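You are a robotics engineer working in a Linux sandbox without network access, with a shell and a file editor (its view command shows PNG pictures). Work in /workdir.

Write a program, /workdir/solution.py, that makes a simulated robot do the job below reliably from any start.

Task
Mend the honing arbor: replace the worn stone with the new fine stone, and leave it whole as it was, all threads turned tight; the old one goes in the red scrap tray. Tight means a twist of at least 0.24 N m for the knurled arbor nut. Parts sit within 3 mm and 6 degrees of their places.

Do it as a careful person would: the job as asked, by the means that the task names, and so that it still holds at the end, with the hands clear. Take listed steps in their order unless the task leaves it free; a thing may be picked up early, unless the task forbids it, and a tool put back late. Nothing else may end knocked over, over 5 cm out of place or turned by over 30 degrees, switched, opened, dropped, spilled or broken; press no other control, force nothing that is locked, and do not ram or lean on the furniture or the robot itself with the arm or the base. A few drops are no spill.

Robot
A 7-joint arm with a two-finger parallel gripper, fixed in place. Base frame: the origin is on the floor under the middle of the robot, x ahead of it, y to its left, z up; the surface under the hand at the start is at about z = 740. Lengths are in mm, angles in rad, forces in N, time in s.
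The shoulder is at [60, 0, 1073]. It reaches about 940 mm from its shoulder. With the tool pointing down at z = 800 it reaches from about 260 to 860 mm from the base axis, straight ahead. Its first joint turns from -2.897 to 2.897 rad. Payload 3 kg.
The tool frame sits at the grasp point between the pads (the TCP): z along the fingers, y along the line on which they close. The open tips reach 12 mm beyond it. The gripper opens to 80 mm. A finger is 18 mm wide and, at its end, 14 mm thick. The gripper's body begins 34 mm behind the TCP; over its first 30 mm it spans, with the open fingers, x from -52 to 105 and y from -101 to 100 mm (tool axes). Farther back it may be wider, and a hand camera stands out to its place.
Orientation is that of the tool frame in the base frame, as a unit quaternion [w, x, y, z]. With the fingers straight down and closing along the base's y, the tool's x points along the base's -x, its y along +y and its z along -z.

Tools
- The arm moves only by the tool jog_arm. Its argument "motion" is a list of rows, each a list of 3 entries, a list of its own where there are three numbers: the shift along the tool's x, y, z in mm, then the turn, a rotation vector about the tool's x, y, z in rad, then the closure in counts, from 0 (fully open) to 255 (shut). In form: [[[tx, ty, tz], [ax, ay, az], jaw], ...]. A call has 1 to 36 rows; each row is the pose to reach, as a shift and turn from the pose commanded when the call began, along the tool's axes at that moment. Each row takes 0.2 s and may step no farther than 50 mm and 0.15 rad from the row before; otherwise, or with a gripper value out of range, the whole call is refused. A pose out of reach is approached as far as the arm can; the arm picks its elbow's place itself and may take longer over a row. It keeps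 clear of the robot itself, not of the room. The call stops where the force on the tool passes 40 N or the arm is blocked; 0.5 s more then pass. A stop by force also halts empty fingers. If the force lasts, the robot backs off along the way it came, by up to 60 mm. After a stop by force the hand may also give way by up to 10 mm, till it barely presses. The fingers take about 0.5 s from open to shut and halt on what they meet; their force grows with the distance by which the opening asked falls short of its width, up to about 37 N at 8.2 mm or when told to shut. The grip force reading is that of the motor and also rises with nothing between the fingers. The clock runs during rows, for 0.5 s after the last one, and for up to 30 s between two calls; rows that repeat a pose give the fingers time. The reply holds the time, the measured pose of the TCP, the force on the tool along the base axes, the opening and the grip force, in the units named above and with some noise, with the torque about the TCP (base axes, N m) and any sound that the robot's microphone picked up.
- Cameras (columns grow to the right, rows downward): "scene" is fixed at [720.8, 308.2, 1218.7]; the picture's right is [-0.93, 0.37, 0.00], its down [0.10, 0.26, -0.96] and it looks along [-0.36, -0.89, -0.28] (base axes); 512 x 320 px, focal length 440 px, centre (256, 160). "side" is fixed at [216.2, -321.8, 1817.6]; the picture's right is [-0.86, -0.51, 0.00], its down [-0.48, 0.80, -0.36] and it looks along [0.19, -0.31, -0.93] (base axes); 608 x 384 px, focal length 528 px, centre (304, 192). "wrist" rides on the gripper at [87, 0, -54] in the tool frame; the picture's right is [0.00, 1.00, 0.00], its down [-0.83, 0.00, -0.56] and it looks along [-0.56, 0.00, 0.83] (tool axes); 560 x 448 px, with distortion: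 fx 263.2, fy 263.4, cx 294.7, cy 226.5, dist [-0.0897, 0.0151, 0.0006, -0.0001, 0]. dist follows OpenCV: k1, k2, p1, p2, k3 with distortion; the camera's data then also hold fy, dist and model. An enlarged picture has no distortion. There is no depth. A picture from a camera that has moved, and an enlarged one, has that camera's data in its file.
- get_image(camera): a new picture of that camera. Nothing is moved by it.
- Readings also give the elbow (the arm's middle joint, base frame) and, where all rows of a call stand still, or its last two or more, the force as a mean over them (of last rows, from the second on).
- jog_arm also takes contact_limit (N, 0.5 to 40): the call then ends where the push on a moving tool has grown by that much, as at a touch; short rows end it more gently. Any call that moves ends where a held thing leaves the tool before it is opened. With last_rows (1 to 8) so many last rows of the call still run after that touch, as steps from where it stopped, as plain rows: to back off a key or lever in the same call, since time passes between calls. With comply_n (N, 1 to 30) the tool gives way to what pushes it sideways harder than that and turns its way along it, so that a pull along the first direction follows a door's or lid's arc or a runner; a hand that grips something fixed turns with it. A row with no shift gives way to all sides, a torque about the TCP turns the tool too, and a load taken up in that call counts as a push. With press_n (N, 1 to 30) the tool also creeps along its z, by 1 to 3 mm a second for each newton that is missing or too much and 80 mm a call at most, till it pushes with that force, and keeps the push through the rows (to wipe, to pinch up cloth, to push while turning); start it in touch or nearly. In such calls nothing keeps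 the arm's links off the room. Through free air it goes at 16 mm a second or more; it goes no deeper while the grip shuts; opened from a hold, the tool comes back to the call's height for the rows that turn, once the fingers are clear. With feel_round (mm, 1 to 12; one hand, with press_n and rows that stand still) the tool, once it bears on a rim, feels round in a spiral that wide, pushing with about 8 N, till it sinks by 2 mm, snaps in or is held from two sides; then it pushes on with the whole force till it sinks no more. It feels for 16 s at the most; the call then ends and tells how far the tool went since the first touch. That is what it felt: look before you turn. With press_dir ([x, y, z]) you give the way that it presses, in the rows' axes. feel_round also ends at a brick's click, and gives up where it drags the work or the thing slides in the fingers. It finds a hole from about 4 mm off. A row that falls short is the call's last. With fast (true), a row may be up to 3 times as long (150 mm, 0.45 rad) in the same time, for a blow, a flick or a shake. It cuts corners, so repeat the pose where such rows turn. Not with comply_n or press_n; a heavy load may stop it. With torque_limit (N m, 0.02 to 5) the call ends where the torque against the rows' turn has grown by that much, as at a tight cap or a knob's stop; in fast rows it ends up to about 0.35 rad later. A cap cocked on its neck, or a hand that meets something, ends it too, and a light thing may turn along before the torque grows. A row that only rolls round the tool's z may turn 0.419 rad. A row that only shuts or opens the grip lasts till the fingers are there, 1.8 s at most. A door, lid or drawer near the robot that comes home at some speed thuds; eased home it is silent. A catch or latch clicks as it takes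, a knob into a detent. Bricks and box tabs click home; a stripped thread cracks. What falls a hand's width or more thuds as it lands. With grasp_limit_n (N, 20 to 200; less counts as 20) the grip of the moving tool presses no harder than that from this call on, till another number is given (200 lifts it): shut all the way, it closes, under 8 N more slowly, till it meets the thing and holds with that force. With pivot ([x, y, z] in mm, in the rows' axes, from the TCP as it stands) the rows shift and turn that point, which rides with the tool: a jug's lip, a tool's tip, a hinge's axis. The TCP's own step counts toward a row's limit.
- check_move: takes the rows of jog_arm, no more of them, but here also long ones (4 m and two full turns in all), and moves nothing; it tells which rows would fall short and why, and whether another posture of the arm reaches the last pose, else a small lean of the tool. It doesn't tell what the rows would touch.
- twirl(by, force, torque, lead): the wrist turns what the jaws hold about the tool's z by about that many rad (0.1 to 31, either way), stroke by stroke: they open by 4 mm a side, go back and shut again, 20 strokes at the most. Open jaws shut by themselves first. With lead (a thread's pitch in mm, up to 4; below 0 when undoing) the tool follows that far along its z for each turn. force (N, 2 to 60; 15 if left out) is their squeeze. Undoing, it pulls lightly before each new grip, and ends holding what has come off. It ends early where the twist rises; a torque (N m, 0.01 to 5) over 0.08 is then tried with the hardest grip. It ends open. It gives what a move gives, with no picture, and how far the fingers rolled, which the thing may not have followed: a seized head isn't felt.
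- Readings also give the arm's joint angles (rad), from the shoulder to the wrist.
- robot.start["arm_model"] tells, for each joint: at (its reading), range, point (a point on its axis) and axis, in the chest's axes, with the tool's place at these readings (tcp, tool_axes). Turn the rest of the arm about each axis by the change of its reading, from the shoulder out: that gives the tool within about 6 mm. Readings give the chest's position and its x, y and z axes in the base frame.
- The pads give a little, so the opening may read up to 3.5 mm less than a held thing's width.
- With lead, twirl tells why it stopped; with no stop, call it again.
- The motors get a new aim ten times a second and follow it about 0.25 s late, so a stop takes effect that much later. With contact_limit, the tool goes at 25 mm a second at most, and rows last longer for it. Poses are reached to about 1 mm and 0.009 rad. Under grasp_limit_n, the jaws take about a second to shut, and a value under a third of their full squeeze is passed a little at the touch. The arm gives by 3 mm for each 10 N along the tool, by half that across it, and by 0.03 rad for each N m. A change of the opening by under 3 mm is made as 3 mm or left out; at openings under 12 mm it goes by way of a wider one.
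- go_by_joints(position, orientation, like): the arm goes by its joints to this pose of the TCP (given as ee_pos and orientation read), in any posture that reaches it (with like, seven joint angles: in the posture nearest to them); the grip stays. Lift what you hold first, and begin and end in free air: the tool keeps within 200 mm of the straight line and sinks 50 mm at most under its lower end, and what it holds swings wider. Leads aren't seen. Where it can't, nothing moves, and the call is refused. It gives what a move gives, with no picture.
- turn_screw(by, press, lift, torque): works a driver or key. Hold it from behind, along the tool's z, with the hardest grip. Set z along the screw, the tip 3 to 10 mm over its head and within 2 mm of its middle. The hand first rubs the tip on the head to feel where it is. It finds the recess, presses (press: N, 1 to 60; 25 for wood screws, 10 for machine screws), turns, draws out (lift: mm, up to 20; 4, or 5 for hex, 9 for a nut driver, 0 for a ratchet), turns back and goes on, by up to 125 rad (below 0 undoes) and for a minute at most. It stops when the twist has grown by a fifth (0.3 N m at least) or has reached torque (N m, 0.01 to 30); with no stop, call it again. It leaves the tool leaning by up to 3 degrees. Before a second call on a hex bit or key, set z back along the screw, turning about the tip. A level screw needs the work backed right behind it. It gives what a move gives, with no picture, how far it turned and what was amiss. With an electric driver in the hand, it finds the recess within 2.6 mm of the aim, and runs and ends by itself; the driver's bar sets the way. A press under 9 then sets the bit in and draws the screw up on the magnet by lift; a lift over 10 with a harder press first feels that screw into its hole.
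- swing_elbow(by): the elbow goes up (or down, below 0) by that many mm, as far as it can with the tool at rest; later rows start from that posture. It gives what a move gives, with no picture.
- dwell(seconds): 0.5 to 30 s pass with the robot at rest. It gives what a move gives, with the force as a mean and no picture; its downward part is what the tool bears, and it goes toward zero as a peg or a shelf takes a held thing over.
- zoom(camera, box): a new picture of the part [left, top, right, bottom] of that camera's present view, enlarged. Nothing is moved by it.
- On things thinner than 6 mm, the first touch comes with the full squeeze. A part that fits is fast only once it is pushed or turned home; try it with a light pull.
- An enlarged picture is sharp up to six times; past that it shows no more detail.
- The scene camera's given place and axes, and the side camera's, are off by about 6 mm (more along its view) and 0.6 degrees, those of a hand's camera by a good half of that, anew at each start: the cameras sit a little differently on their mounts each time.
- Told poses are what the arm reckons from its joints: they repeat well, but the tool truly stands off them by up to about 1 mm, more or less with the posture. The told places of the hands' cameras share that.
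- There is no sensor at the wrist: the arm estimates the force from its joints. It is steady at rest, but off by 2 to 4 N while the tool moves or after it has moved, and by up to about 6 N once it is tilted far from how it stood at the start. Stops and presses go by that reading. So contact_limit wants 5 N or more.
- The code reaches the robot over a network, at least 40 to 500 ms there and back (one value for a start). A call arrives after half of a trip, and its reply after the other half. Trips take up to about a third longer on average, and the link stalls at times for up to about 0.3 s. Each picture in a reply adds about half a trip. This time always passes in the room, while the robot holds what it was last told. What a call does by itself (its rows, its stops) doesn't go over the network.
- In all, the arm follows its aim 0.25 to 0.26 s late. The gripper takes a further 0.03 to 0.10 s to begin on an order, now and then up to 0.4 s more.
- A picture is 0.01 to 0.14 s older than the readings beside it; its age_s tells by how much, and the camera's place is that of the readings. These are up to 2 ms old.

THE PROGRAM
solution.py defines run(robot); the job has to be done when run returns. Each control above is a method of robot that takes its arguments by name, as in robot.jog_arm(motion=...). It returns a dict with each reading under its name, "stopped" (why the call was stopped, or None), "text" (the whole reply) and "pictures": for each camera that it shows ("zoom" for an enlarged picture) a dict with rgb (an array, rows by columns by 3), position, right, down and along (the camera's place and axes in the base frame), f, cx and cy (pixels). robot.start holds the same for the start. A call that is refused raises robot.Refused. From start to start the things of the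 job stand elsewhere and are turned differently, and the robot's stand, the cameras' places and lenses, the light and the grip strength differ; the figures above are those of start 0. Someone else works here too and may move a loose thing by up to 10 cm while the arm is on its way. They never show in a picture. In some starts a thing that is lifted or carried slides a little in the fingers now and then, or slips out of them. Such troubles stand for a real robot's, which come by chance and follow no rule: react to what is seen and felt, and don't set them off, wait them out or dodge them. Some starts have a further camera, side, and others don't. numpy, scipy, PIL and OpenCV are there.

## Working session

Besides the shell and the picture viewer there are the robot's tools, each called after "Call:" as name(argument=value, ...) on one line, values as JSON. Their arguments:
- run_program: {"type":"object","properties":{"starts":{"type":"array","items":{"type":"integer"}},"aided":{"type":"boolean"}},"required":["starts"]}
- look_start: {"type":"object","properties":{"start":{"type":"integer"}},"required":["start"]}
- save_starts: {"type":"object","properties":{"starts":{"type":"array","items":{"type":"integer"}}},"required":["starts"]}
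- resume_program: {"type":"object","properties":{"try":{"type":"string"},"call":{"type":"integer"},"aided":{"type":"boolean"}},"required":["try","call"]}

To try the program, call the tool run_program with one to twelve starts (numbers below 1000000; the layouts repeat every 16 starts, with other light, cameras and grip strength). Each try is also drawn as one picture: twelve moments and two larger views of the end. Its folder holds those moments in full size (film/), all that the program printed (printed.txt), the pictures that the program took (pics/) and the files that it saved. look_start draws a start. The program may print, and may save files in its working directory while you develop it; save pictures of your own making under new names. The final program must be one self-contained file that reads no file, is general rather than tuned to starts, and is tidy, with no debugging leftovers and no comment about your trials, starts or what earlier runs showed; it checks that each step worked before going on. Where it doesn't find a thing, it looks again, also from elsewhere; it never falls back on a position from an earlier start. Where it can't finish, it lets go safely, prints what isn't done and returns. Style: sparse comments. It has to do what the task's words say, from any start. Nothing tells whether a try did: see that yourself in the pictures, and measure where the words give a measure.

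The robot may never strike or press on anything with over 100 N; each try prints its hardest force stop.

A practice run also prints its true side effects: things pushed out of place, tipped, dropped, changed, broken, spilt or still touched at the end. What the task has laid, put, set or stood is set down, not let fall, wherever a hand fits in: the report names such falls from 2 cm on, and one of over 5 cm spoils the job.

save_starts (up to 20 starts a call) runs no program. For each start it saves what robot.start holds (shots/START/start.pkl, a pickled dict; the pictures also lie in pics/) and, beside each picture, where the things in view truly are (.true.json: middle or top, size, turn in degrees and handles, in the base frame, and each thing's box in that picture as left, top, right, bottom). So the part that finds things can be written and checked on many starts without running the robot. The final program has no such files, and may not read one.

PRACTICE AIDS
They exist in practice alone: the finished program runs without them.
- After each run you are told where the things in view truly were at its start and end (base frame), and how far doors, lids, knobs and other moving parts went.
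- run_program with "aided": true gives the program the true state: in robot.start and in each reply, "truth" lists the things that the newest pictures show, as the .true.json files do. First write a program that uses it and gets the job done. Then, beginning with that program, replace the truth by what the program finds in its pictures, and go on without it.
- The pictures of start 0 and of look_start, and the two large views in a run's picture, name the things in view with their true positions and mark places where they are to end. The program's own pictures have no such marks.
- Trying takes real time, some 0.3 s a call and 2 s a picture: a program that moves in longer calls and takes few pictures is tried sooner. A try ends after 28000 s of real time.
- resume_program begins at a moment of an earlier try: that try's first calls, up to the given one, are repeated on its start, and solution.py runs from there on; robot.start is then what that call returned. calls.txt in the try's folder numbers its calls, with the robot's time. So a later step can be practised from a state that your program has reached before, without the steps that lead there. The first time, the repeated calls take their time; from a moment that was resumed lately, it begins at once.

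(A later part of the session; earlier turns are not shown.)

View /workdir/v/a.png

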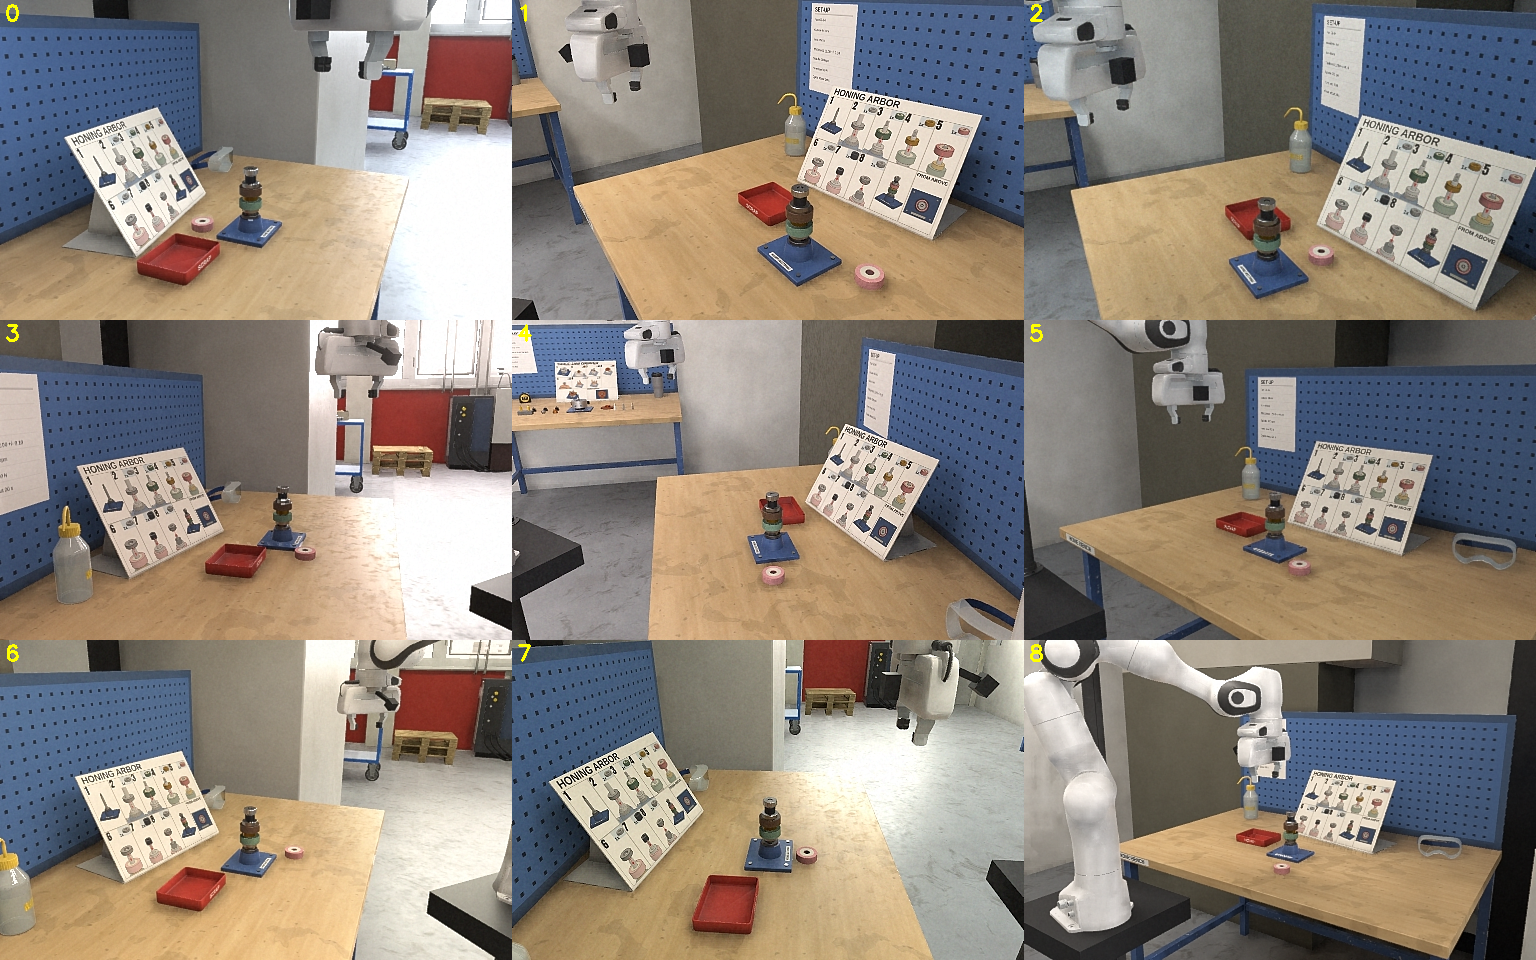

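View /workdir/v/e.png

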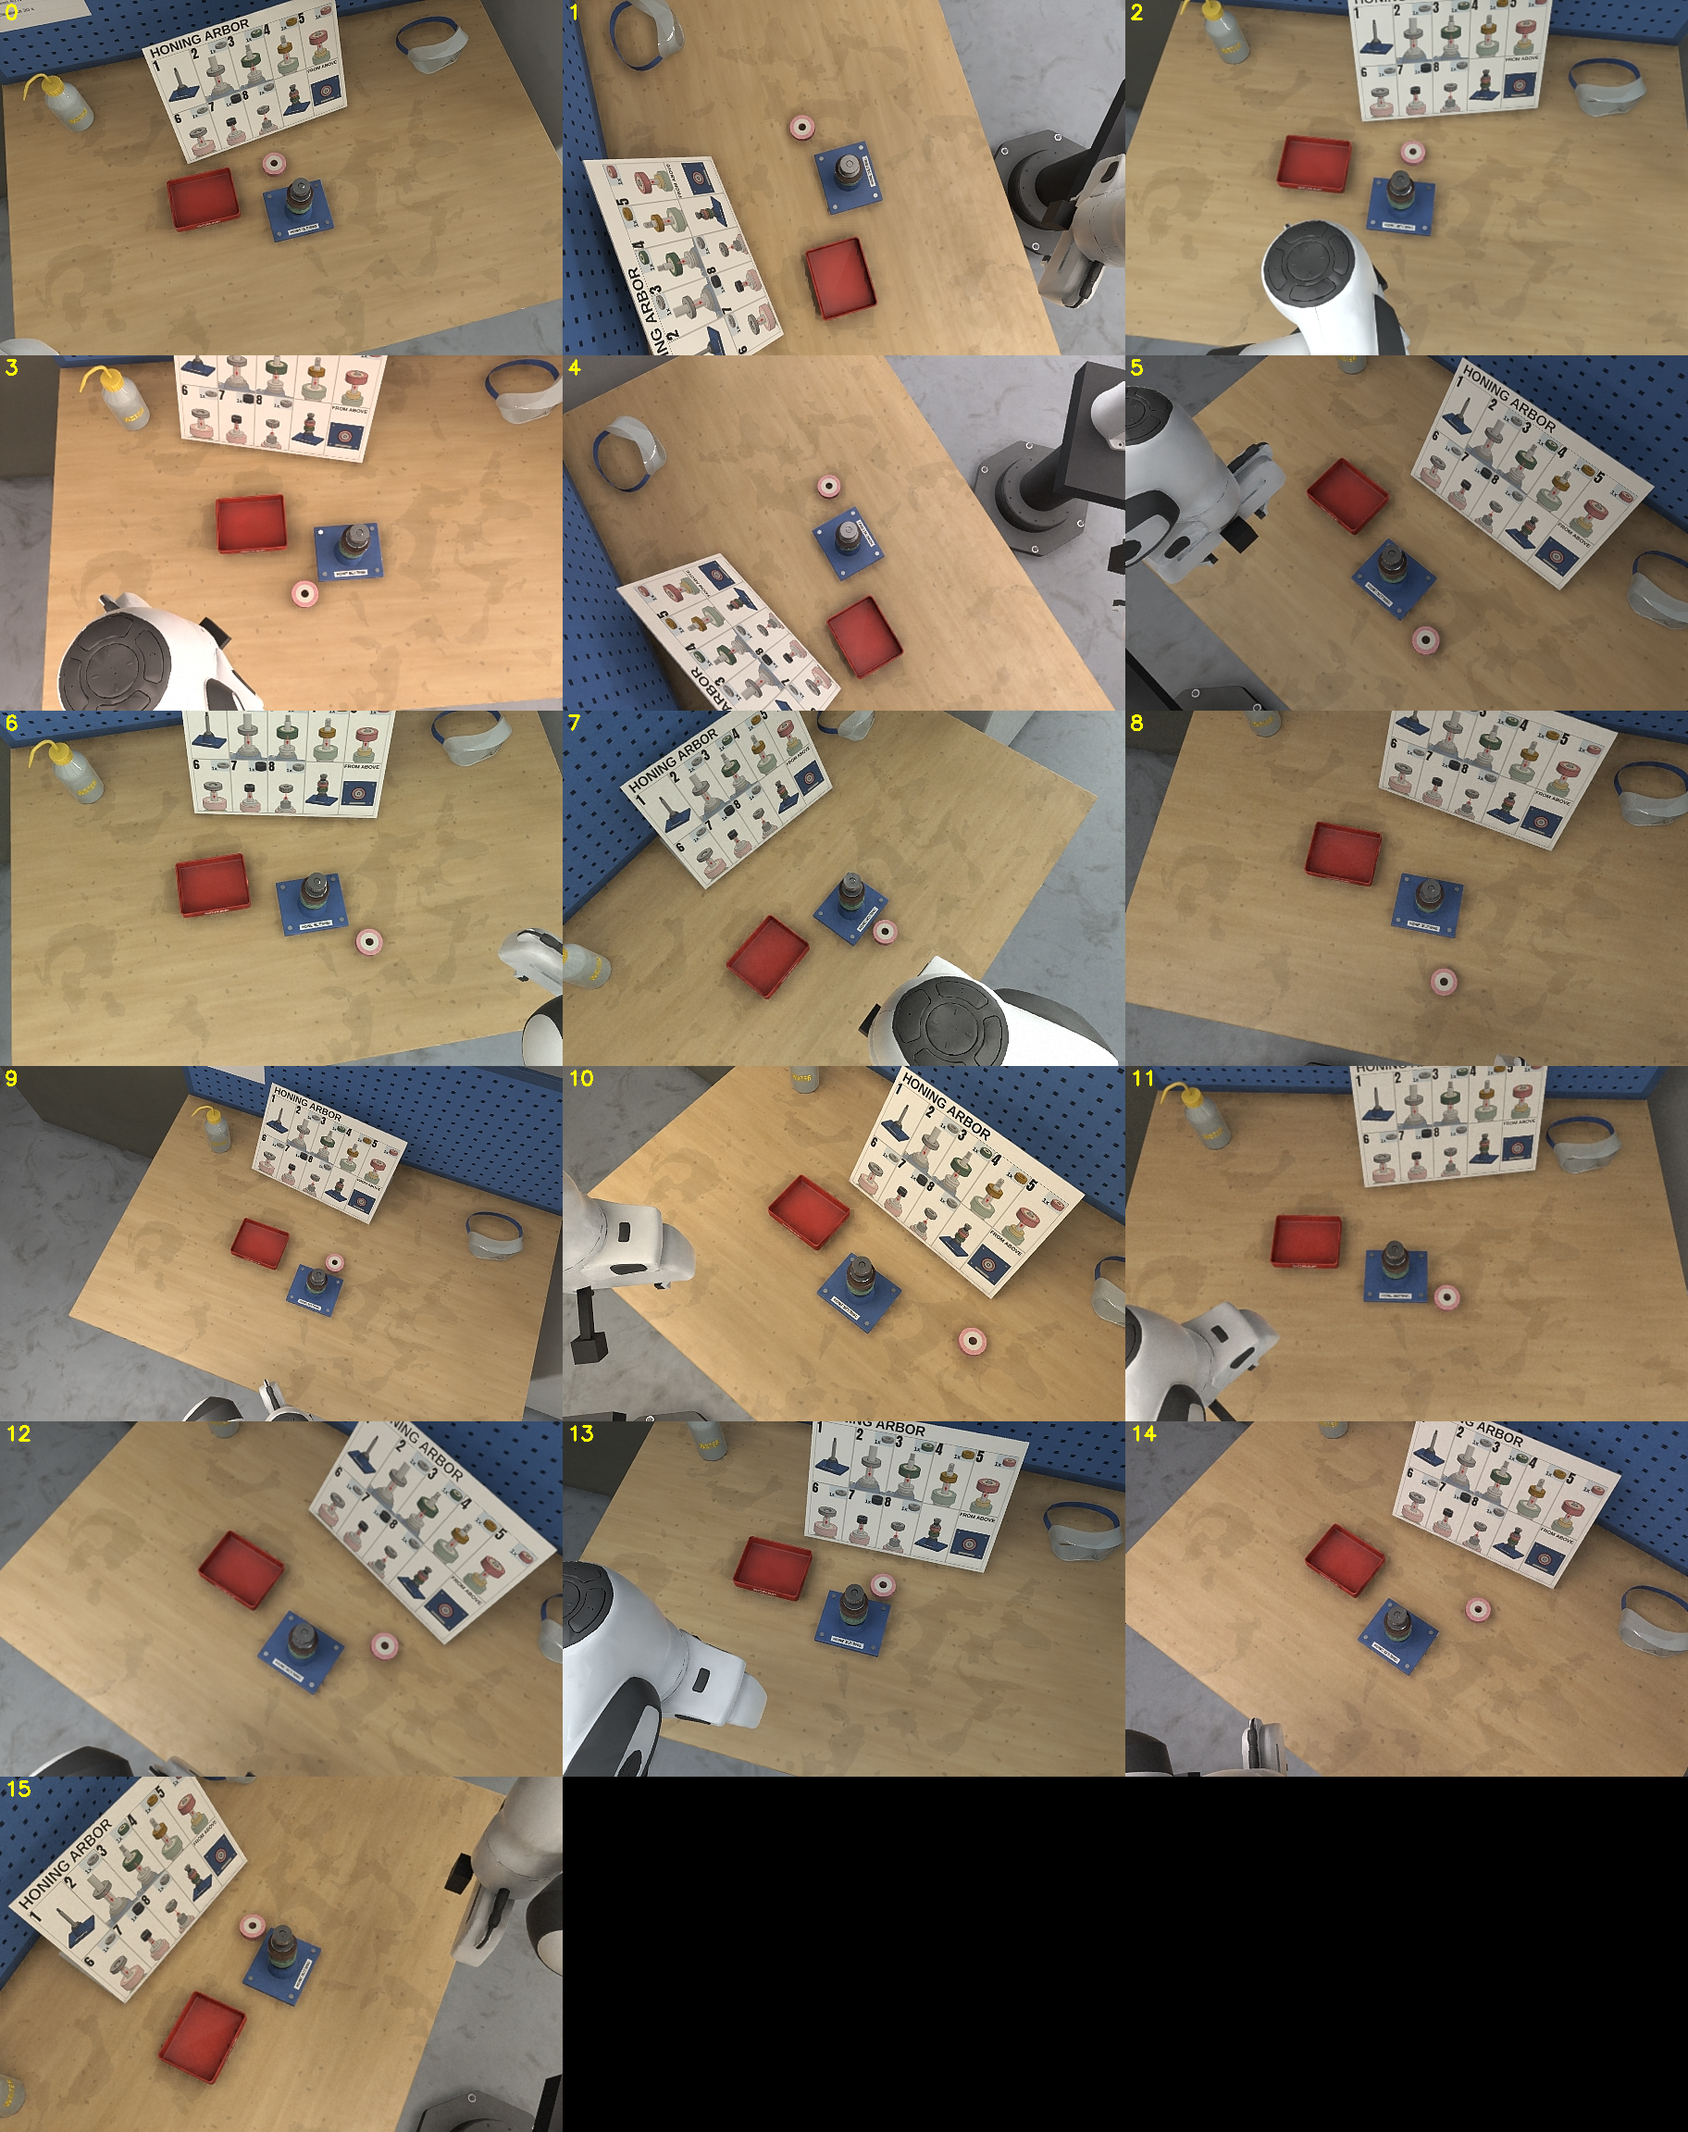

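View /workdir/v/c.png

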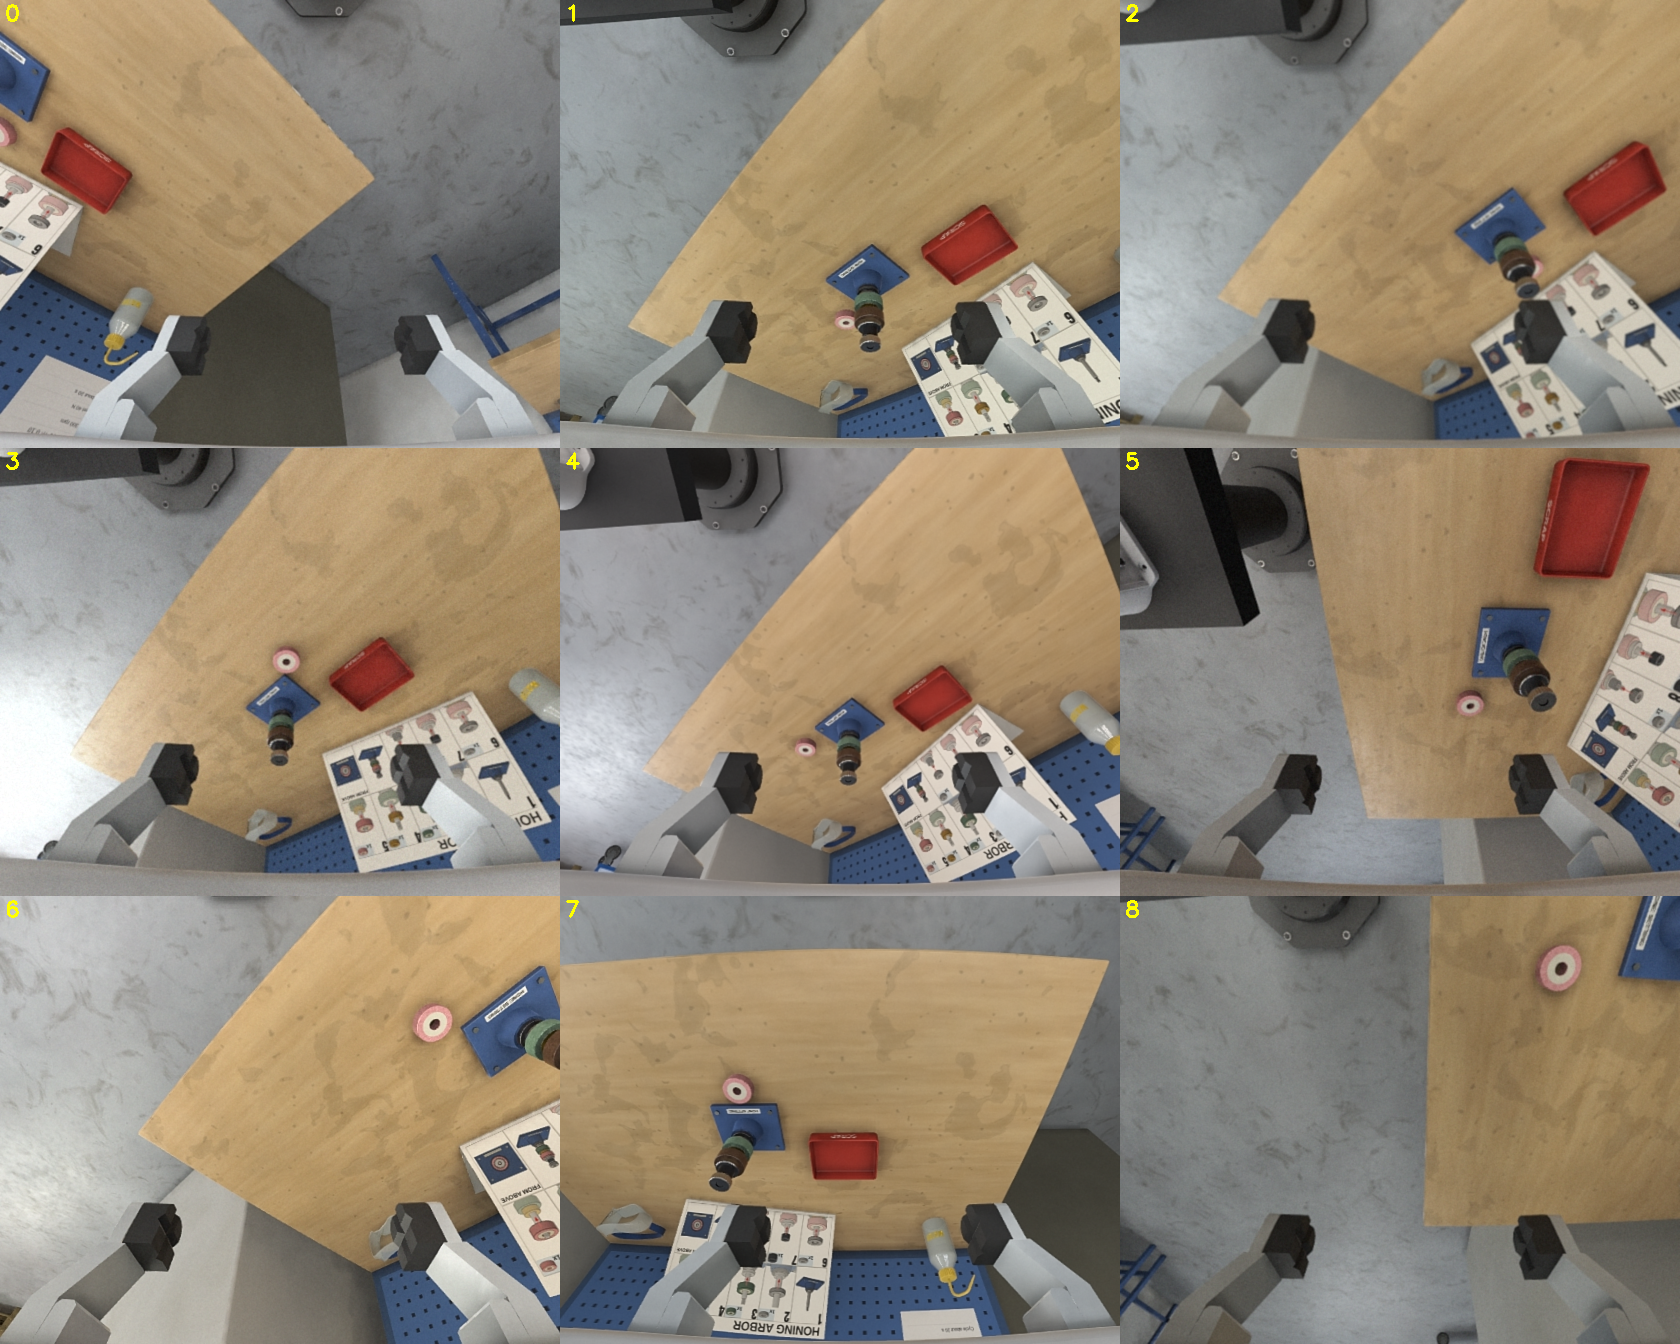

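```bash
cd /workdir && cat > lib0.py <<'E'
import numpy as np, cv2, pickle
from scipy.spatial.transform import Rotation as Rot

def quat_R(q): return Rot.from_quat([q[1],q[2],q[3],q[0]]).as_matrix()
def down(yaw,tilt=0.0):
    return Rot.from_euler('z',yaw).as_matrix()@Rot.from_euler('y',-tilt).as_matrix()@np.diag([-1.,1,-1])
class Arm:
    def __init__(s,robot):
        s.r=robot; s.last=robot.start; s.p=np.array(s.last['ee_pos'],float); s.R=quat_R(s.last['orientation']); s.jaw=0; s.n=0; s.truth={}
        s.note(s.last)
    def note(s,o):
        for t in o.get('truth',[]) or []:
            try:
                c=t.get('centre',t.get('top'))
                if t['name']=='wheel flange' and abs(c[2]-805)<2: continue
                s.truth[t['name']]=t
            except Exception as e: print('truth?',o.get('truth')); break
    def sync(s):
        s.p=np.array(s.last['ee_pos'],float); s.R=quat_R(s.last['orientation'])
    def show(s,tag,o):
        print(tag,'t',o['time'],o['ee_pos'],'cmd',np.round(s.p,1),o['orientation'],'F',o['contact_force'],'T',o['wrist_torque'],'w',o['grip_width'],o['grip_force'],o['stopped'])
    def move(s,p=None,R=None,jaw=None,step=40,hold=0,tag='move',**kw):
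        p=s.p if p is None else np.array(p,float); R=s.R if R is None else R
        if jaw is not None: s.jaw=jaw
        d=s.R.T@(p-s.p); a=Rot.from_matrix(s.R.T@R).as_rotvec()
        n=max(1,int(np.ceil(max(np.linalg.norm(d)/step,np.linalg.norm(a)/0.14))))
        rows=[[(d*k/n).tolist(),(a*k/n).tolist(),int(s.jaw)] for k in range(1,n+1)]
        rows+=rows[-1:]*hold
        o=s.r.jog_arm(motion=rows,**kw); s.last=o; s.p=p; s.R=R; s.note(o)
        s.show(tag,o)
        if o['stopped']: print(o['text']); s.sync()
        return o
    def keep(s,o,name):
        s.note(o)
        pickle.dump(o,open(f'{s.n:02d}_{name}.pkl','wb')); s.n+=1
        return o
    def pic(s,name,cam='wrist'): return s.keep(s.r.get_image(camera=cam),name)
    def zoom(s,name,box,cam='wrist'): return s.keep(s.r.zoom(camera=cam,box=box),name)
E
cat lib0.py > solution.py; cat >> solution.py <<'E'
def run(robot):
    a=Arm(robot)
    print(robot.start.get('truth'))
    c=np.array(a.truth['knurled arbor nut']['centre'])
    yaw=np.arctan2(c[1],c[0]-60)
    o=a.zoom('card',[150,0,390,180],'side'); print(o['text']); print({k:(v if k!='rgb' else v.shape) for k,v in o['pictures']['zoom'].items()})
    a.zoom('arb',[215,160,290,250],'scene')
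    o=a.move([c[0],c[1],1050],down(yaw)); print(o['text'],list(o),list(o['pictures']))
    o=a.pic('hi'); print(o['text'])
    a.move([c[0],c[1],950],down(yaw))
    a.pic('mid')
    o=a.zoom('mid',[215,150,375,310]);print({k:(v if k!='rgb' else v.shape) for k,v in o['pictures']['zoom'].items()})
    u=np.array([np.cos(yaw),np.sin(yaw),0])
    a.move(c-u*110+[0,0,-20],down(yaw,0.5))
    a.pic('sidev')
    a.zoom('sidev',[195,130,395,330])
    a.move([c[0],c[1],950]-u*110,down(yaw))
    a.move([c[0],c[1],950],down(yaw))
    a.move([c[0],c[1],903],down(yaw),step=15)
    a.pic('at')
    print(robot.check_move(motion=[[[-200,0,0],[0,0,0],0]]))
    o=robot.twirl(by=-6.28,force=30,lead=-2); print(o['text'])
    a.pic('tw')
    a.zoom('arb',[215,140,290,250],'scene')
E
```

```text
(no output)
```

Call:
run_program(starts=[0], aided=true)

```text
start 0: the program ran to its end; ended at 38 s after 18 calls; force stops 0; side effects: none; picture: runs/002_start0/film.png
truly, at the start (base frame, mm): wheel flange middle [353.0, -636.0, 805.0], turned -135.0 degrees; coarse stone middle [353.0, -636.0, 820.0], turned -135.0 degrees; brass spacer ring middle [353.0, -636.0, 837.0], turned -135.0 degrees; fine stone middle [459.0, -704.0, 750.0], turned 122.0 degrees; wheel flange middle [353.0, -636.0, 869.0], turned -135.0 degrees; clamping sleeve middle [353.0, -636.0, 883.0], turned -135.0 degrees; knurled arbor nut middle [353.0, -636.0, 900.0], turned -135.0 degrees; worn stone middle [353.0, -636.0, 854.0], turned -135.0 degrees; red scrap tray inside top [551.0, -545.0, 744.0], turned -135.0 degrees
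truly, at the end (base frame, mm): wheel flange middle [353.0, -636.0, 805.0], turned -135.0 degrees; coarse stone middle [353.0, -636.0, 820.0], turned -135.0 degrees; brass spacer ring middle [353.0, -636.0, 837.0], turned -135.0 degrees; fine stone middle [459.0, -704.0, 750.0], turned 122.0 degrees; wheel flange middle [353.0, -636.0, 869.0], turned -135.0 degrees; clamping sleeve middle [353.0, -636.0, 883.0], turned -135.0 degrees; knurled arbor nut middle [353.0, -636.0, 902.0], turned -135.0 degrees; worn stone middle [353.0, -636.0, 854.0], turned -135.0 degrees; red scrap tray inside top [551.0, -545.0, 744.0], turned -135.0 degrees; scrap tray middle [551.0, -545.0, 755.0], turned -135.0 degrees; leaflet middle [588.0, -827.0, 873.0], turned -127.0 degrees
, 0.04, 0.02] w 80.1 0.0 None
move t 12.0 [353.4, -635.8, 902.9] cmd [ 353. -636.  903.] [-0.001, 0.539, 0.842, 0.001] F [-0.1, 1.6, 1.2] T [-0.09, -0.03, 0.15] w 80.1 0.0 None
{'stopped': None, 'text': 'would fall short: row 1 (row 1: the arm is stretched; short by 94.0 mm and 0.0 rad; no clear posture reaches the last pose from here)', 'would fall short': 'row 1 (row 1: the arm is stretched; short by 94.0 mm and 0.0 rad; no clear posture reaches the last pose from here)', 'truth': [{'name': 'wheel flange', 'centre': [353.0, -636.0, 805.0], 'size': [42.0, 42.0, 10.0], 'yaw': -135.0, 'tilt': 0, 'foot_top_z': [800.0, 810.0]}, {'name': 'coarse stone', 'centre': [353.0, -636.0, 820.0], 'size': [56.0, 56.0, 20.0], 'yaw': -135.0, 'tilt': 0, 'foot_top_z': [810.0, 830.0]}, {'name': 'brass spacer ring', 'centre': [353.0, -636.0, 837.0], 'size': [38.0, 38.0, 14.0], 'yaw': -135.0, 'tilt': 0, 'foot_top_z': [830.0, 844.0]}, {'name': 'fine stone', 'centre': [459.0, -704.0, 750.0], 'size': [56.0, 56.0, 20.0], 'yaw': 122.0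, 'tilt': 0, 'foot_top_z': [740.0, 760.0]}, {'name': 'wheel flange', 'centre': [353.0, -636.0, 869.0], 'size': [42.0, 42.0, 10.0], 'yaw': -135.0, 'tilt': 0, 'foot_top_z': [864.0, 874.0]}, {'name': 'clamping sleeve', 'centre': [353.0, -636.0, 883.0], 'size': [28.0, 28.0, 18.0], 'yaw': -135.0, 'tilt': 0, 'foot_top_z': [874.0, 892.0]}, {'name': 'knurled arbor nut', 'centre': [353.0, -636.0, 900.0], 'size': [36.0, 36.0, 17.0], 'yaw': -135.0, 'tilt': 0, 'foot_top_z': [892.0, 909.0]}, {'name': 'worn stone', 'centre': [353.0, -636.0, 854.0], 'size': [56.0, 56.0, 20.0], 'yaw': -135.0, 'tilt': 0, 'foot_top_z': [844.0, 864.0]}, {'name': 'red scrap tray inside', 'top': [551.0, -545.0, 744.0], 'size': [136.0, 106.0], 'yaw': -135.0}, {'name': 'scrap tray', 'centre': [551.0, -545.0, 755.0], 'size': [150.0, 120.0, 30.0], 'yaw': -135.0, 'tilt': 0, 'foot_top_z': [740.0, 770.0]}, {'name': 'leaflet', 'centre': [588.0, -827.0, 873.0], 'size': [420.0, 193.0, 265.0], 'yaw': -127.0, 'tilt': 0, 'foot_top_z': [740.0, 1005.0]}], 'pictures': {}}
time: 37.1
ee_pos: [353.5, -635.5, 903.5]
orientation: [0.0, 0.843, -0.538, -0.001]
contact_force: [-0.1, 0.9, 0.2]
mean force: [-0.13, 0.96, 0.1]
wrist_torque: [0.01, -0.07, 0.09]
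grip_width: 54.6
grip_force: 0.1
joint angles: [-1.222, 0.648, 0.101, 1.571, -0.077, 0.93, -3.1]
elbow: [156.1, -238.0, 1274.9]
chest position: [0.0, 0.1, 1073.1]
chest axes: [[1.0, 0.0, 0.0], [0.0, 1.0, 0.0], [0.0, 0.0, 1.0]]
fingers rolled: -6.283
strokes: 3
```

```bash
cd /workdir && ls -R runs/002_start0 | head -70; cat runs/002_start0/calls.txt | cut -c1-200; cut -c1-300 runs/002_start0/printed.txt | head -70
```

```text
runs/002_start0:
00_card.pkl
01_arb.pkl
02_hi.pkl
03_mid.pkl
04_mid.pkl
05_sidev.pkl
06_sidev.pkl
07_at.pkl
08_tw.pkl
09_arb.pkl
calls.txt
film
film.png
pics
printed.txt
solution.py

runs/002_start0/film:
00_0s.png
01_0s.png
02_5s.png
03_5s.png
04_5s.png
05_11s.png
06_11s.png
07_37s.png
08_37s.png
09_37s.png
10_38s.png
11_38s.png

runs/002_start0/pics:
000_scene.json
000_scene.png
000_side.json
000_side.png
000_wrist.json
000_wrist.png
001_zoom.json
001_zoom.png
002_zoom.json
002_zoom.png
004_wrist.json
004_wrist.png
007_wrist.json
007_wrist.png
008_zoom.json
008_zoom.png
010_wrist.json
010_wrist.png
011_zoom.json
011_zoom.png
016_wrist.json
016_wrist.png
020_wrist.json
020_wrist.png
021_zoom.json
021_zoom.png
1 0.1 s zoom
2 0.3 s zoom
3 3.8 s jog_arm
4 3.9 s get_image
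5 5.2 s jog_arm
6 5.4 s get_image
7 5.6 s zoom
8 7.4 s jog_arm
9 7.5 s get_image
10 7.7 s zoom
11 9.4 s jog_arm
12 10.6 s jog_arm
13 12.0 s jog_arm
14 12.2 s get_image
15 12.4 s check_move
16 37.1 s twirl
17 37.3 s get_image
18 37.5 s zoom
[{'name': 'wheel flange', 'centre': [353.0, -636.0, 805.0], 'size': [42.0, 42.0, 10.0], 'yaw': -135.0, 'tilt': 0, 'foot_top_z': [800.0, 810.0]}, {'name': 'coarse stone', 'centre': [353.0, -636.0, 820.0], 'size': [56.0, 56.0, 20.0], 'yaw': -135.0, 'tilt': 0, 'foot_top_z': [810.0, 830.0]}, {'name': 'b
2.13 times; it has an f, cx and cy of its own
{'position': array([ 216.2, -321.8, 1817.6]), 'right': array([-0.8601, -0.5101,  0.    ]), 'down': array([-0.4751,  0.8012, -0.3639]), 'along': array([ 0.1856, -0.313 , -0.9314]), 'f': 1125.4, 'cx': 376.5, 'cy': 409.6, 'age_s': 0.099, 'rgb': (384, 608, 3)}
move t 3.8 [353.9, -636.1, 1049.7] cmd [ 353. -636. 1050.] [0.001, 0.54, 0.842, 0.001] F [-0.8, 1.3, 0.6] T [-0.13, -0.03, 0.03] w 80.1 0.1 None
time: 3.8
ee_pos: [353.9, -636.1, 1049.7]
orientation: [0.001, 0.54, 0.842, 0.001]
contact_force: [-0.8, 1.3, 0.6]
wrist_torque: [-0.13, -0.03, 0.03]
grip_width: 80.1
grip_force: 0.1
joint angles: [-0.759, 0.55, -0.501, 1.415, 0.269, 1.244, -0.143]
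elbow: [196.9, -185.0, 1305.0]
joints allow a turn about the tool's z of: [2.443, -3.665]
chest position: [0.1, 0.1, 1073.1]
chest axes: [[1.0, -0.0001, -0.0001], [0.0001, 1.0, 0.0], [0.0001, 0.0, 1.0]] ['stopped', 'text', 'time', 'ee_pos', 'orientation', 'contact_force', 'wrist_torque', 'grip_width', 'grip_force', 'joint angles', 'elbow', "joints allow a turn about the tool's z of", 'chest position', 'chest axes', 'truth
taken
move t 5.2 [353.4, -636.4, 950.4] cmd [ 353. -636.  950.] [0.001, 0.539, 0.842, -0.001] F [-0.9, 0.0, 0.7] T [0.1, -0.15, 0.06] w 80.1 0.1 None
{'position': array([ 317.9, -557.4, 1003.3]), 'right': array([ 0.9081,  0.4188, -0.001 ]), 'down': array([ 0.3465, -0.7499,  0.5636]), 'along': array([ 0.2353, -0.5121, -0.826 ]), 'f': 721.1, 'cx': 278.9, 'cy': 212.9, 'age_s': 0.034, 'rgb': (445, 560, 3)}
move t 7.4 [307.1, -536.4, 879.7] cmd [ 307.  -536.1  880. ] [0.209, 0.524, 0.815, -0.133] F [1.1, 1.1, 0.8] T [-0.05, 0.17, 0.01] w 80.1 0.1 None
move t 9.4 [307.2, -535.9, 950.3] cmd [ 307.  -536.1  950. ] [-0.002, 0.539, 0.842, 0.0] F [0.3, -1.1, 0.3] T [0.06, 0.15, 0.22] w 80.1 0.1 None
move t 10.6 [353.2, -636.3, 949.8] cmd [ 353. -636.  950.] [-0.002, 0.538, 0.843, 0.001] F [-0.7, 1.3, 0.6] T [0.0, 0.04, 0.02] w 80.1 0.0 None
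move t 12.0 [353.4, -635.8, 902.9] cmd [ 353. -636.  903.] [-0.001, 0.539, 0.842, 0.001] F [-0.1, 1.6, 1.2] T [-0.09, -0.03, 0.15] w 80.1 0.0 None
{'stopped': None, 'text': 'would fall short: row 1 (row 1: the arm is stretched; short by 94.0 mm and 0.0 rad; no clear posture reaches the last pose from here)', 'would fall short': 'row 1 (row 1: the arm is stretched; short by 94.0 mm and 0.0 rad; no clear posture reaches the last pose from here)'
time: 37.1
ee_pos: [353.5, -635.5, 903.5]
orientation: [0.0, 0.843, -0.538, -0.001]
contact_force: [-0.1, 0.9, 0.2]
mean force: [-0.13, 0.96, 0.1]
wrist_torque: [0.01, -0.07, 0.09]
grip_width: 54.6
grip_force: 0.1
joint angles: [-1.222, 0.648, 0.101, 1.571, -0.077, 0.93, -3.1]
elbow: [156.1, -238.0, 1274.9]
chest position: [0.0, 0.1, 1073.1]
chest axes: [[1.0, 0.0, 0.0], [0.0, 1.0, 0.0], [0.0, 0.0, 1.0]]
fingers rolled: -6.283
strokes: 3
```

View /workdir/runs/002_start0/film.png

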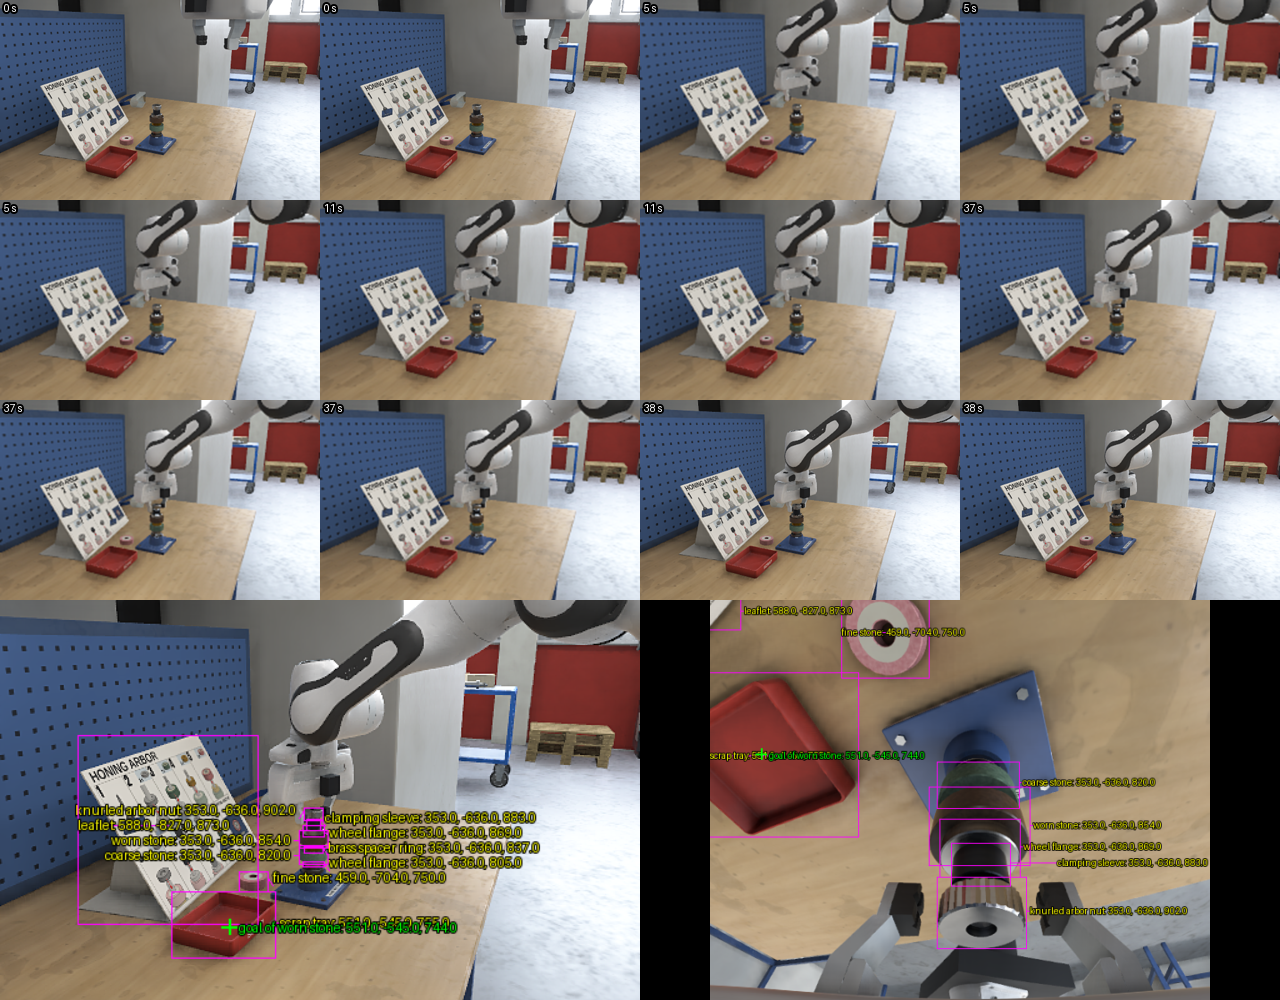

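```bash
cd /workdir && cat > tile.py <<'E'
import sys,numpy as np,cv2,os
out=sys.argv[1]; n=int(sys.argv[2]); sc=float(sys.argv[3])
ims=[]
for f in sys.argv[4:]:
    im=cv2.imread(f); im=cv2.resize(im,None,fx=sc,fy=sc,interpolation=cv2.INTER_AREA if sc<1 else cv2.INTER_CUBIC)
    cv2.putText(im,'/'.join(f.split('/')[-3::2])[:-4],(3,14),0,0.45,(0,255,255),1); ims.append(im)
H=max(i.shape[0] for i in ims);W=max(i.shape[1] for i in ims)
R=(len(ims)+n-1)//n
M=np.zeros((R*H,n*W,3),np.uint8)
for k,i in enumerate(ims):
    M[k//n*H:k//n*H+i.shape[0],k%n*W:k%n*W+i.shape[1]]=i
cv2.imwrite(out,M)
E
P=runs/002_start0/pics; python3 tile.py v/a.png 3 1 $P/001_zoom.png $P/002_zoom.png $P/004_wrist.png $P/007_wrist.png $P/008_zoom.png $P/010_wrist.png $P/011_zoom.png $P/016_wrist.png $P/021_zoom.png
```

```text
(no output)
```

View /workdir/v/a.png

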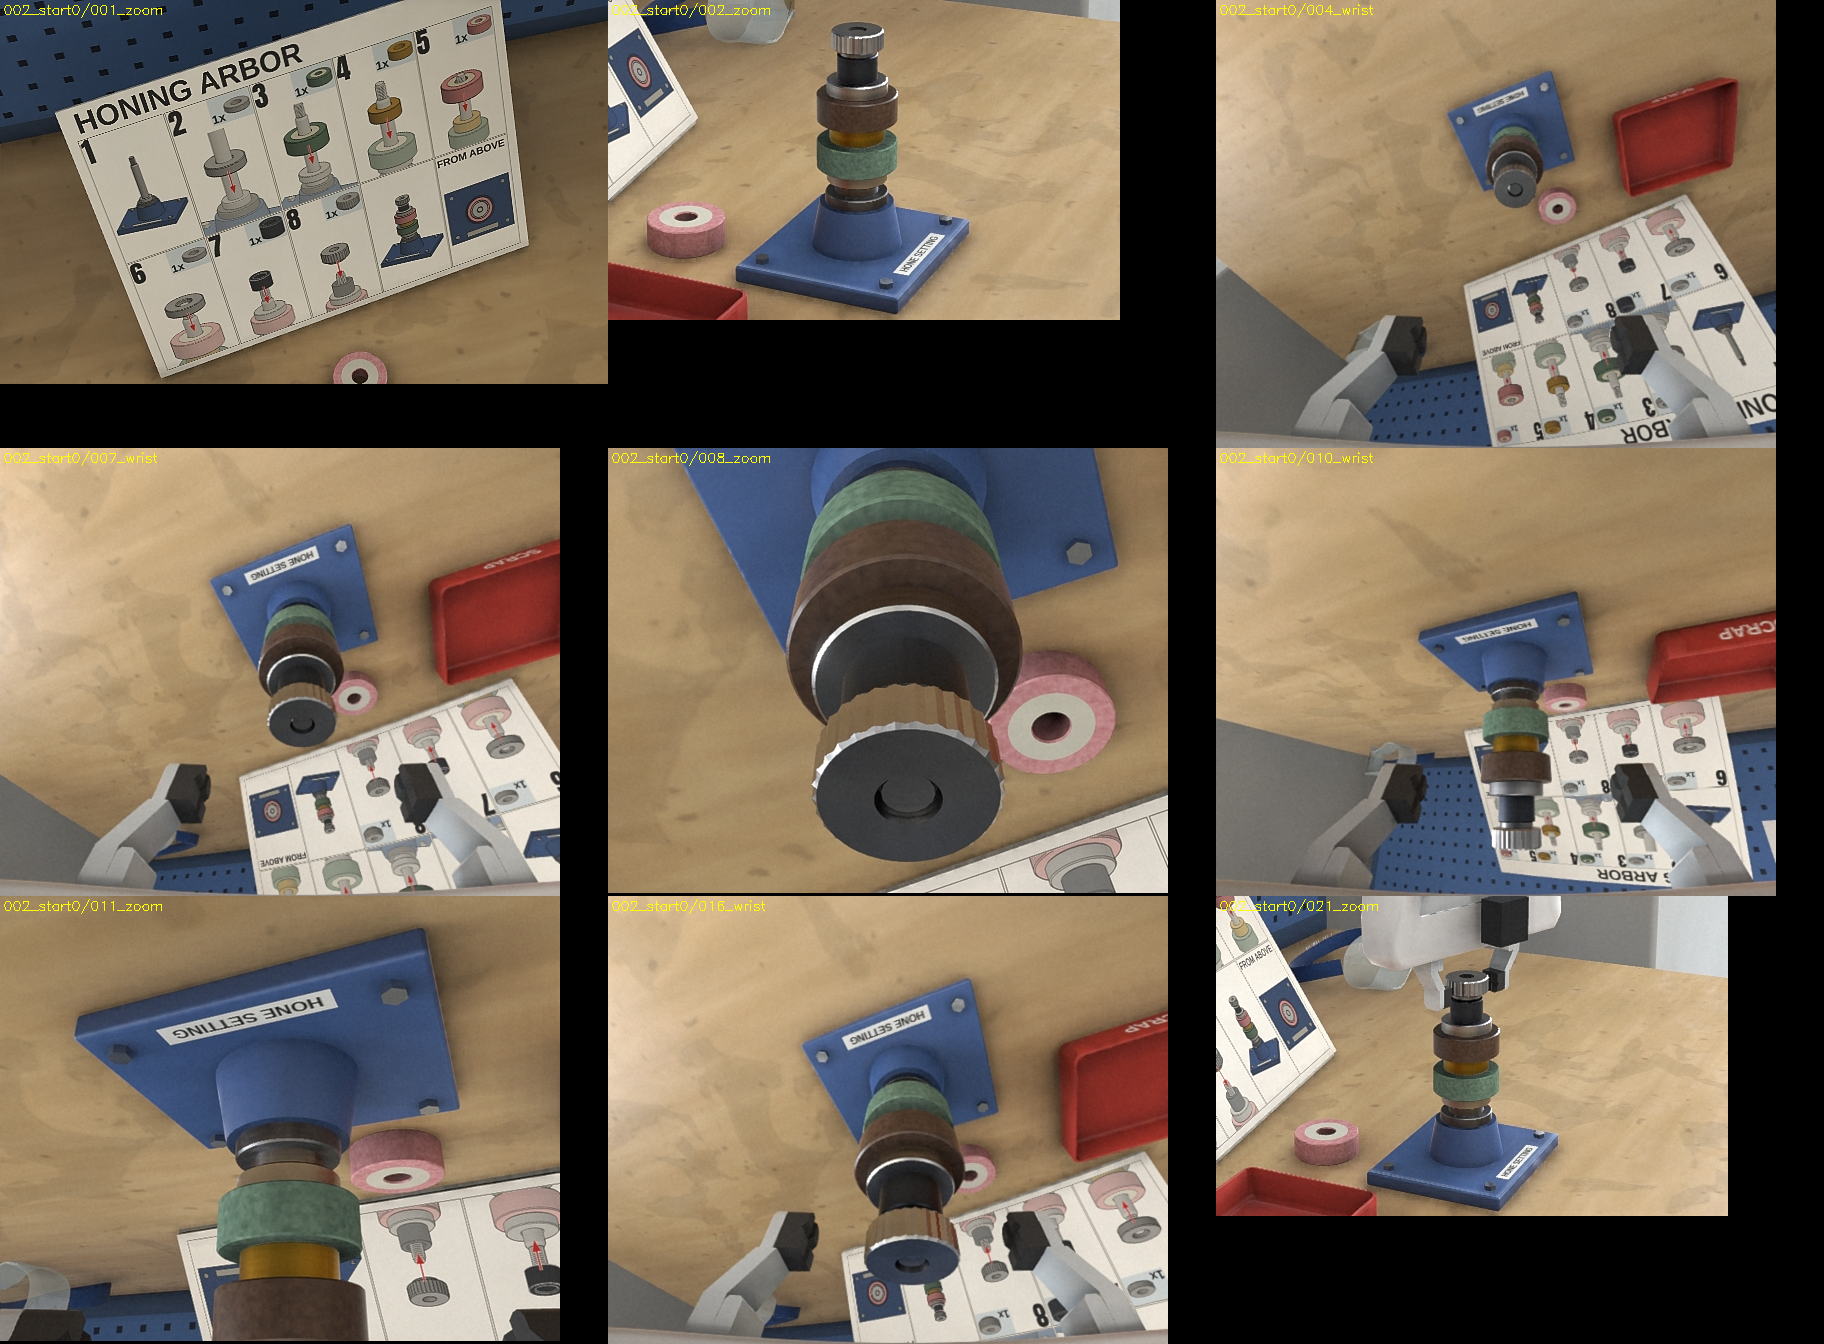

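```bash
cd /workdir && cat lib0.py > solution.py; cat >> solution.py <<'E'
def brief(o):
    print(' | '.join(l for l in o['text'].split('\n') if not l.startswith(('chest','elbow','joints allow'))))
def tr(o,name):
    for t in o.get('truth',[]):
        if t['name']==name: print('   TRUE',name,t['centre'],t['yaw'],t['tilt'])
def run(robot):
    a=Arm(robot)
    c=np.array([353.3,-636.2,900])
    yaw=np.arctan2(c[1],c[0]-60); R=down(yaw)
    u=np.array([np.cos(yaw),np.sin(yaw),0]); v=np.array([-u[1],u[0],0])
    P=lambda z,q=c: np.array([q[0],q[1],z])
    a.move(P(1050),R)
    a.move(P(940))
    for dy in (-1.5,0,1.5,3.0):
        a.move(R=down(yaw+dy),hold=1); a.zoom('cal',[195,130,395,330])
    a.move(R=R)
    a.move(P(905),step=15)
    for i in range(8):
        o=robot.twirl(by=-6.28,force=30,lead=-2); brief(o); a.last=o; a.sync(); tr(o,'knurled arbor nut')
        if o['grip_width']<40: break
    a.jaw=255
    a.move(a.p+[0,0,25],contact_limit=10)
    a.move(R=down(yaw+1.0)); a.move(R=R)
    a.zoom('nut_held',[170,170,420,400]); tr(a.last,'knurled arbor nut')
    spots=[c-u*170+v*k for k in (-100,0,100)]
    def park(s,name):
        a.move(P(940,s)); a.move(P(765,s)); a.move(P(745,s),step=2,contact_limit=6); tr(a.last,name)
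        a.move(jaw=60,hold=2); a.move(P(800,s)); a.zoom('parked',[195,130,395,330]); tr(a.last,name); a.move(P(940,s)); a.move(P(940))
        a.zoom('stack',[195,130,395,330])
    park(spots[0],'knurled arbor nut')
    a.zoom('arb',[215,150,290,210],'scene')
    for s,z,name in ((spots[1],887.5,'clamping sleeve'),(spots[2],877.5,'wheel flange')):
        a.move(P(z),step=15,jaw=60); a.move(jaw=255,hold=3); a.zoom('grip',[170,170,420,400]); tr(a.last,name)
        a.move(P(935),step=5,contact_limit=12); a.zoom('held',[170,170,420,400]); tr(a.last,name)
        park(s,name)
    a.zoom('arb',[215,150,290,210],'scene')
    a.move(P(882),jaw=0,step=15)
    a.move(P(855),step=1.5,contact_limit=6)
    a.pic('palm'); a.zoom('arb',[205,130,300,210],'scene')
    a.move(P(940))
    for dy in (-0.8,0.77,2.34):
        a.move([500,-200,1100],down(yaw+dy)); 
        s=robot.start['pictures']['scene']; d=a.p+[0,0,90]-s['position']; x=s['cx']+s['f']*d@s['right']/(d@s['along']); y=s['cy']+s['f']*d@s['down']/(d@s['along'])
        a.zoom('hand',[int(x-140),int(y-90),int(x+140),int(y+90)],'scene')
E
```

```text
(no output)
```

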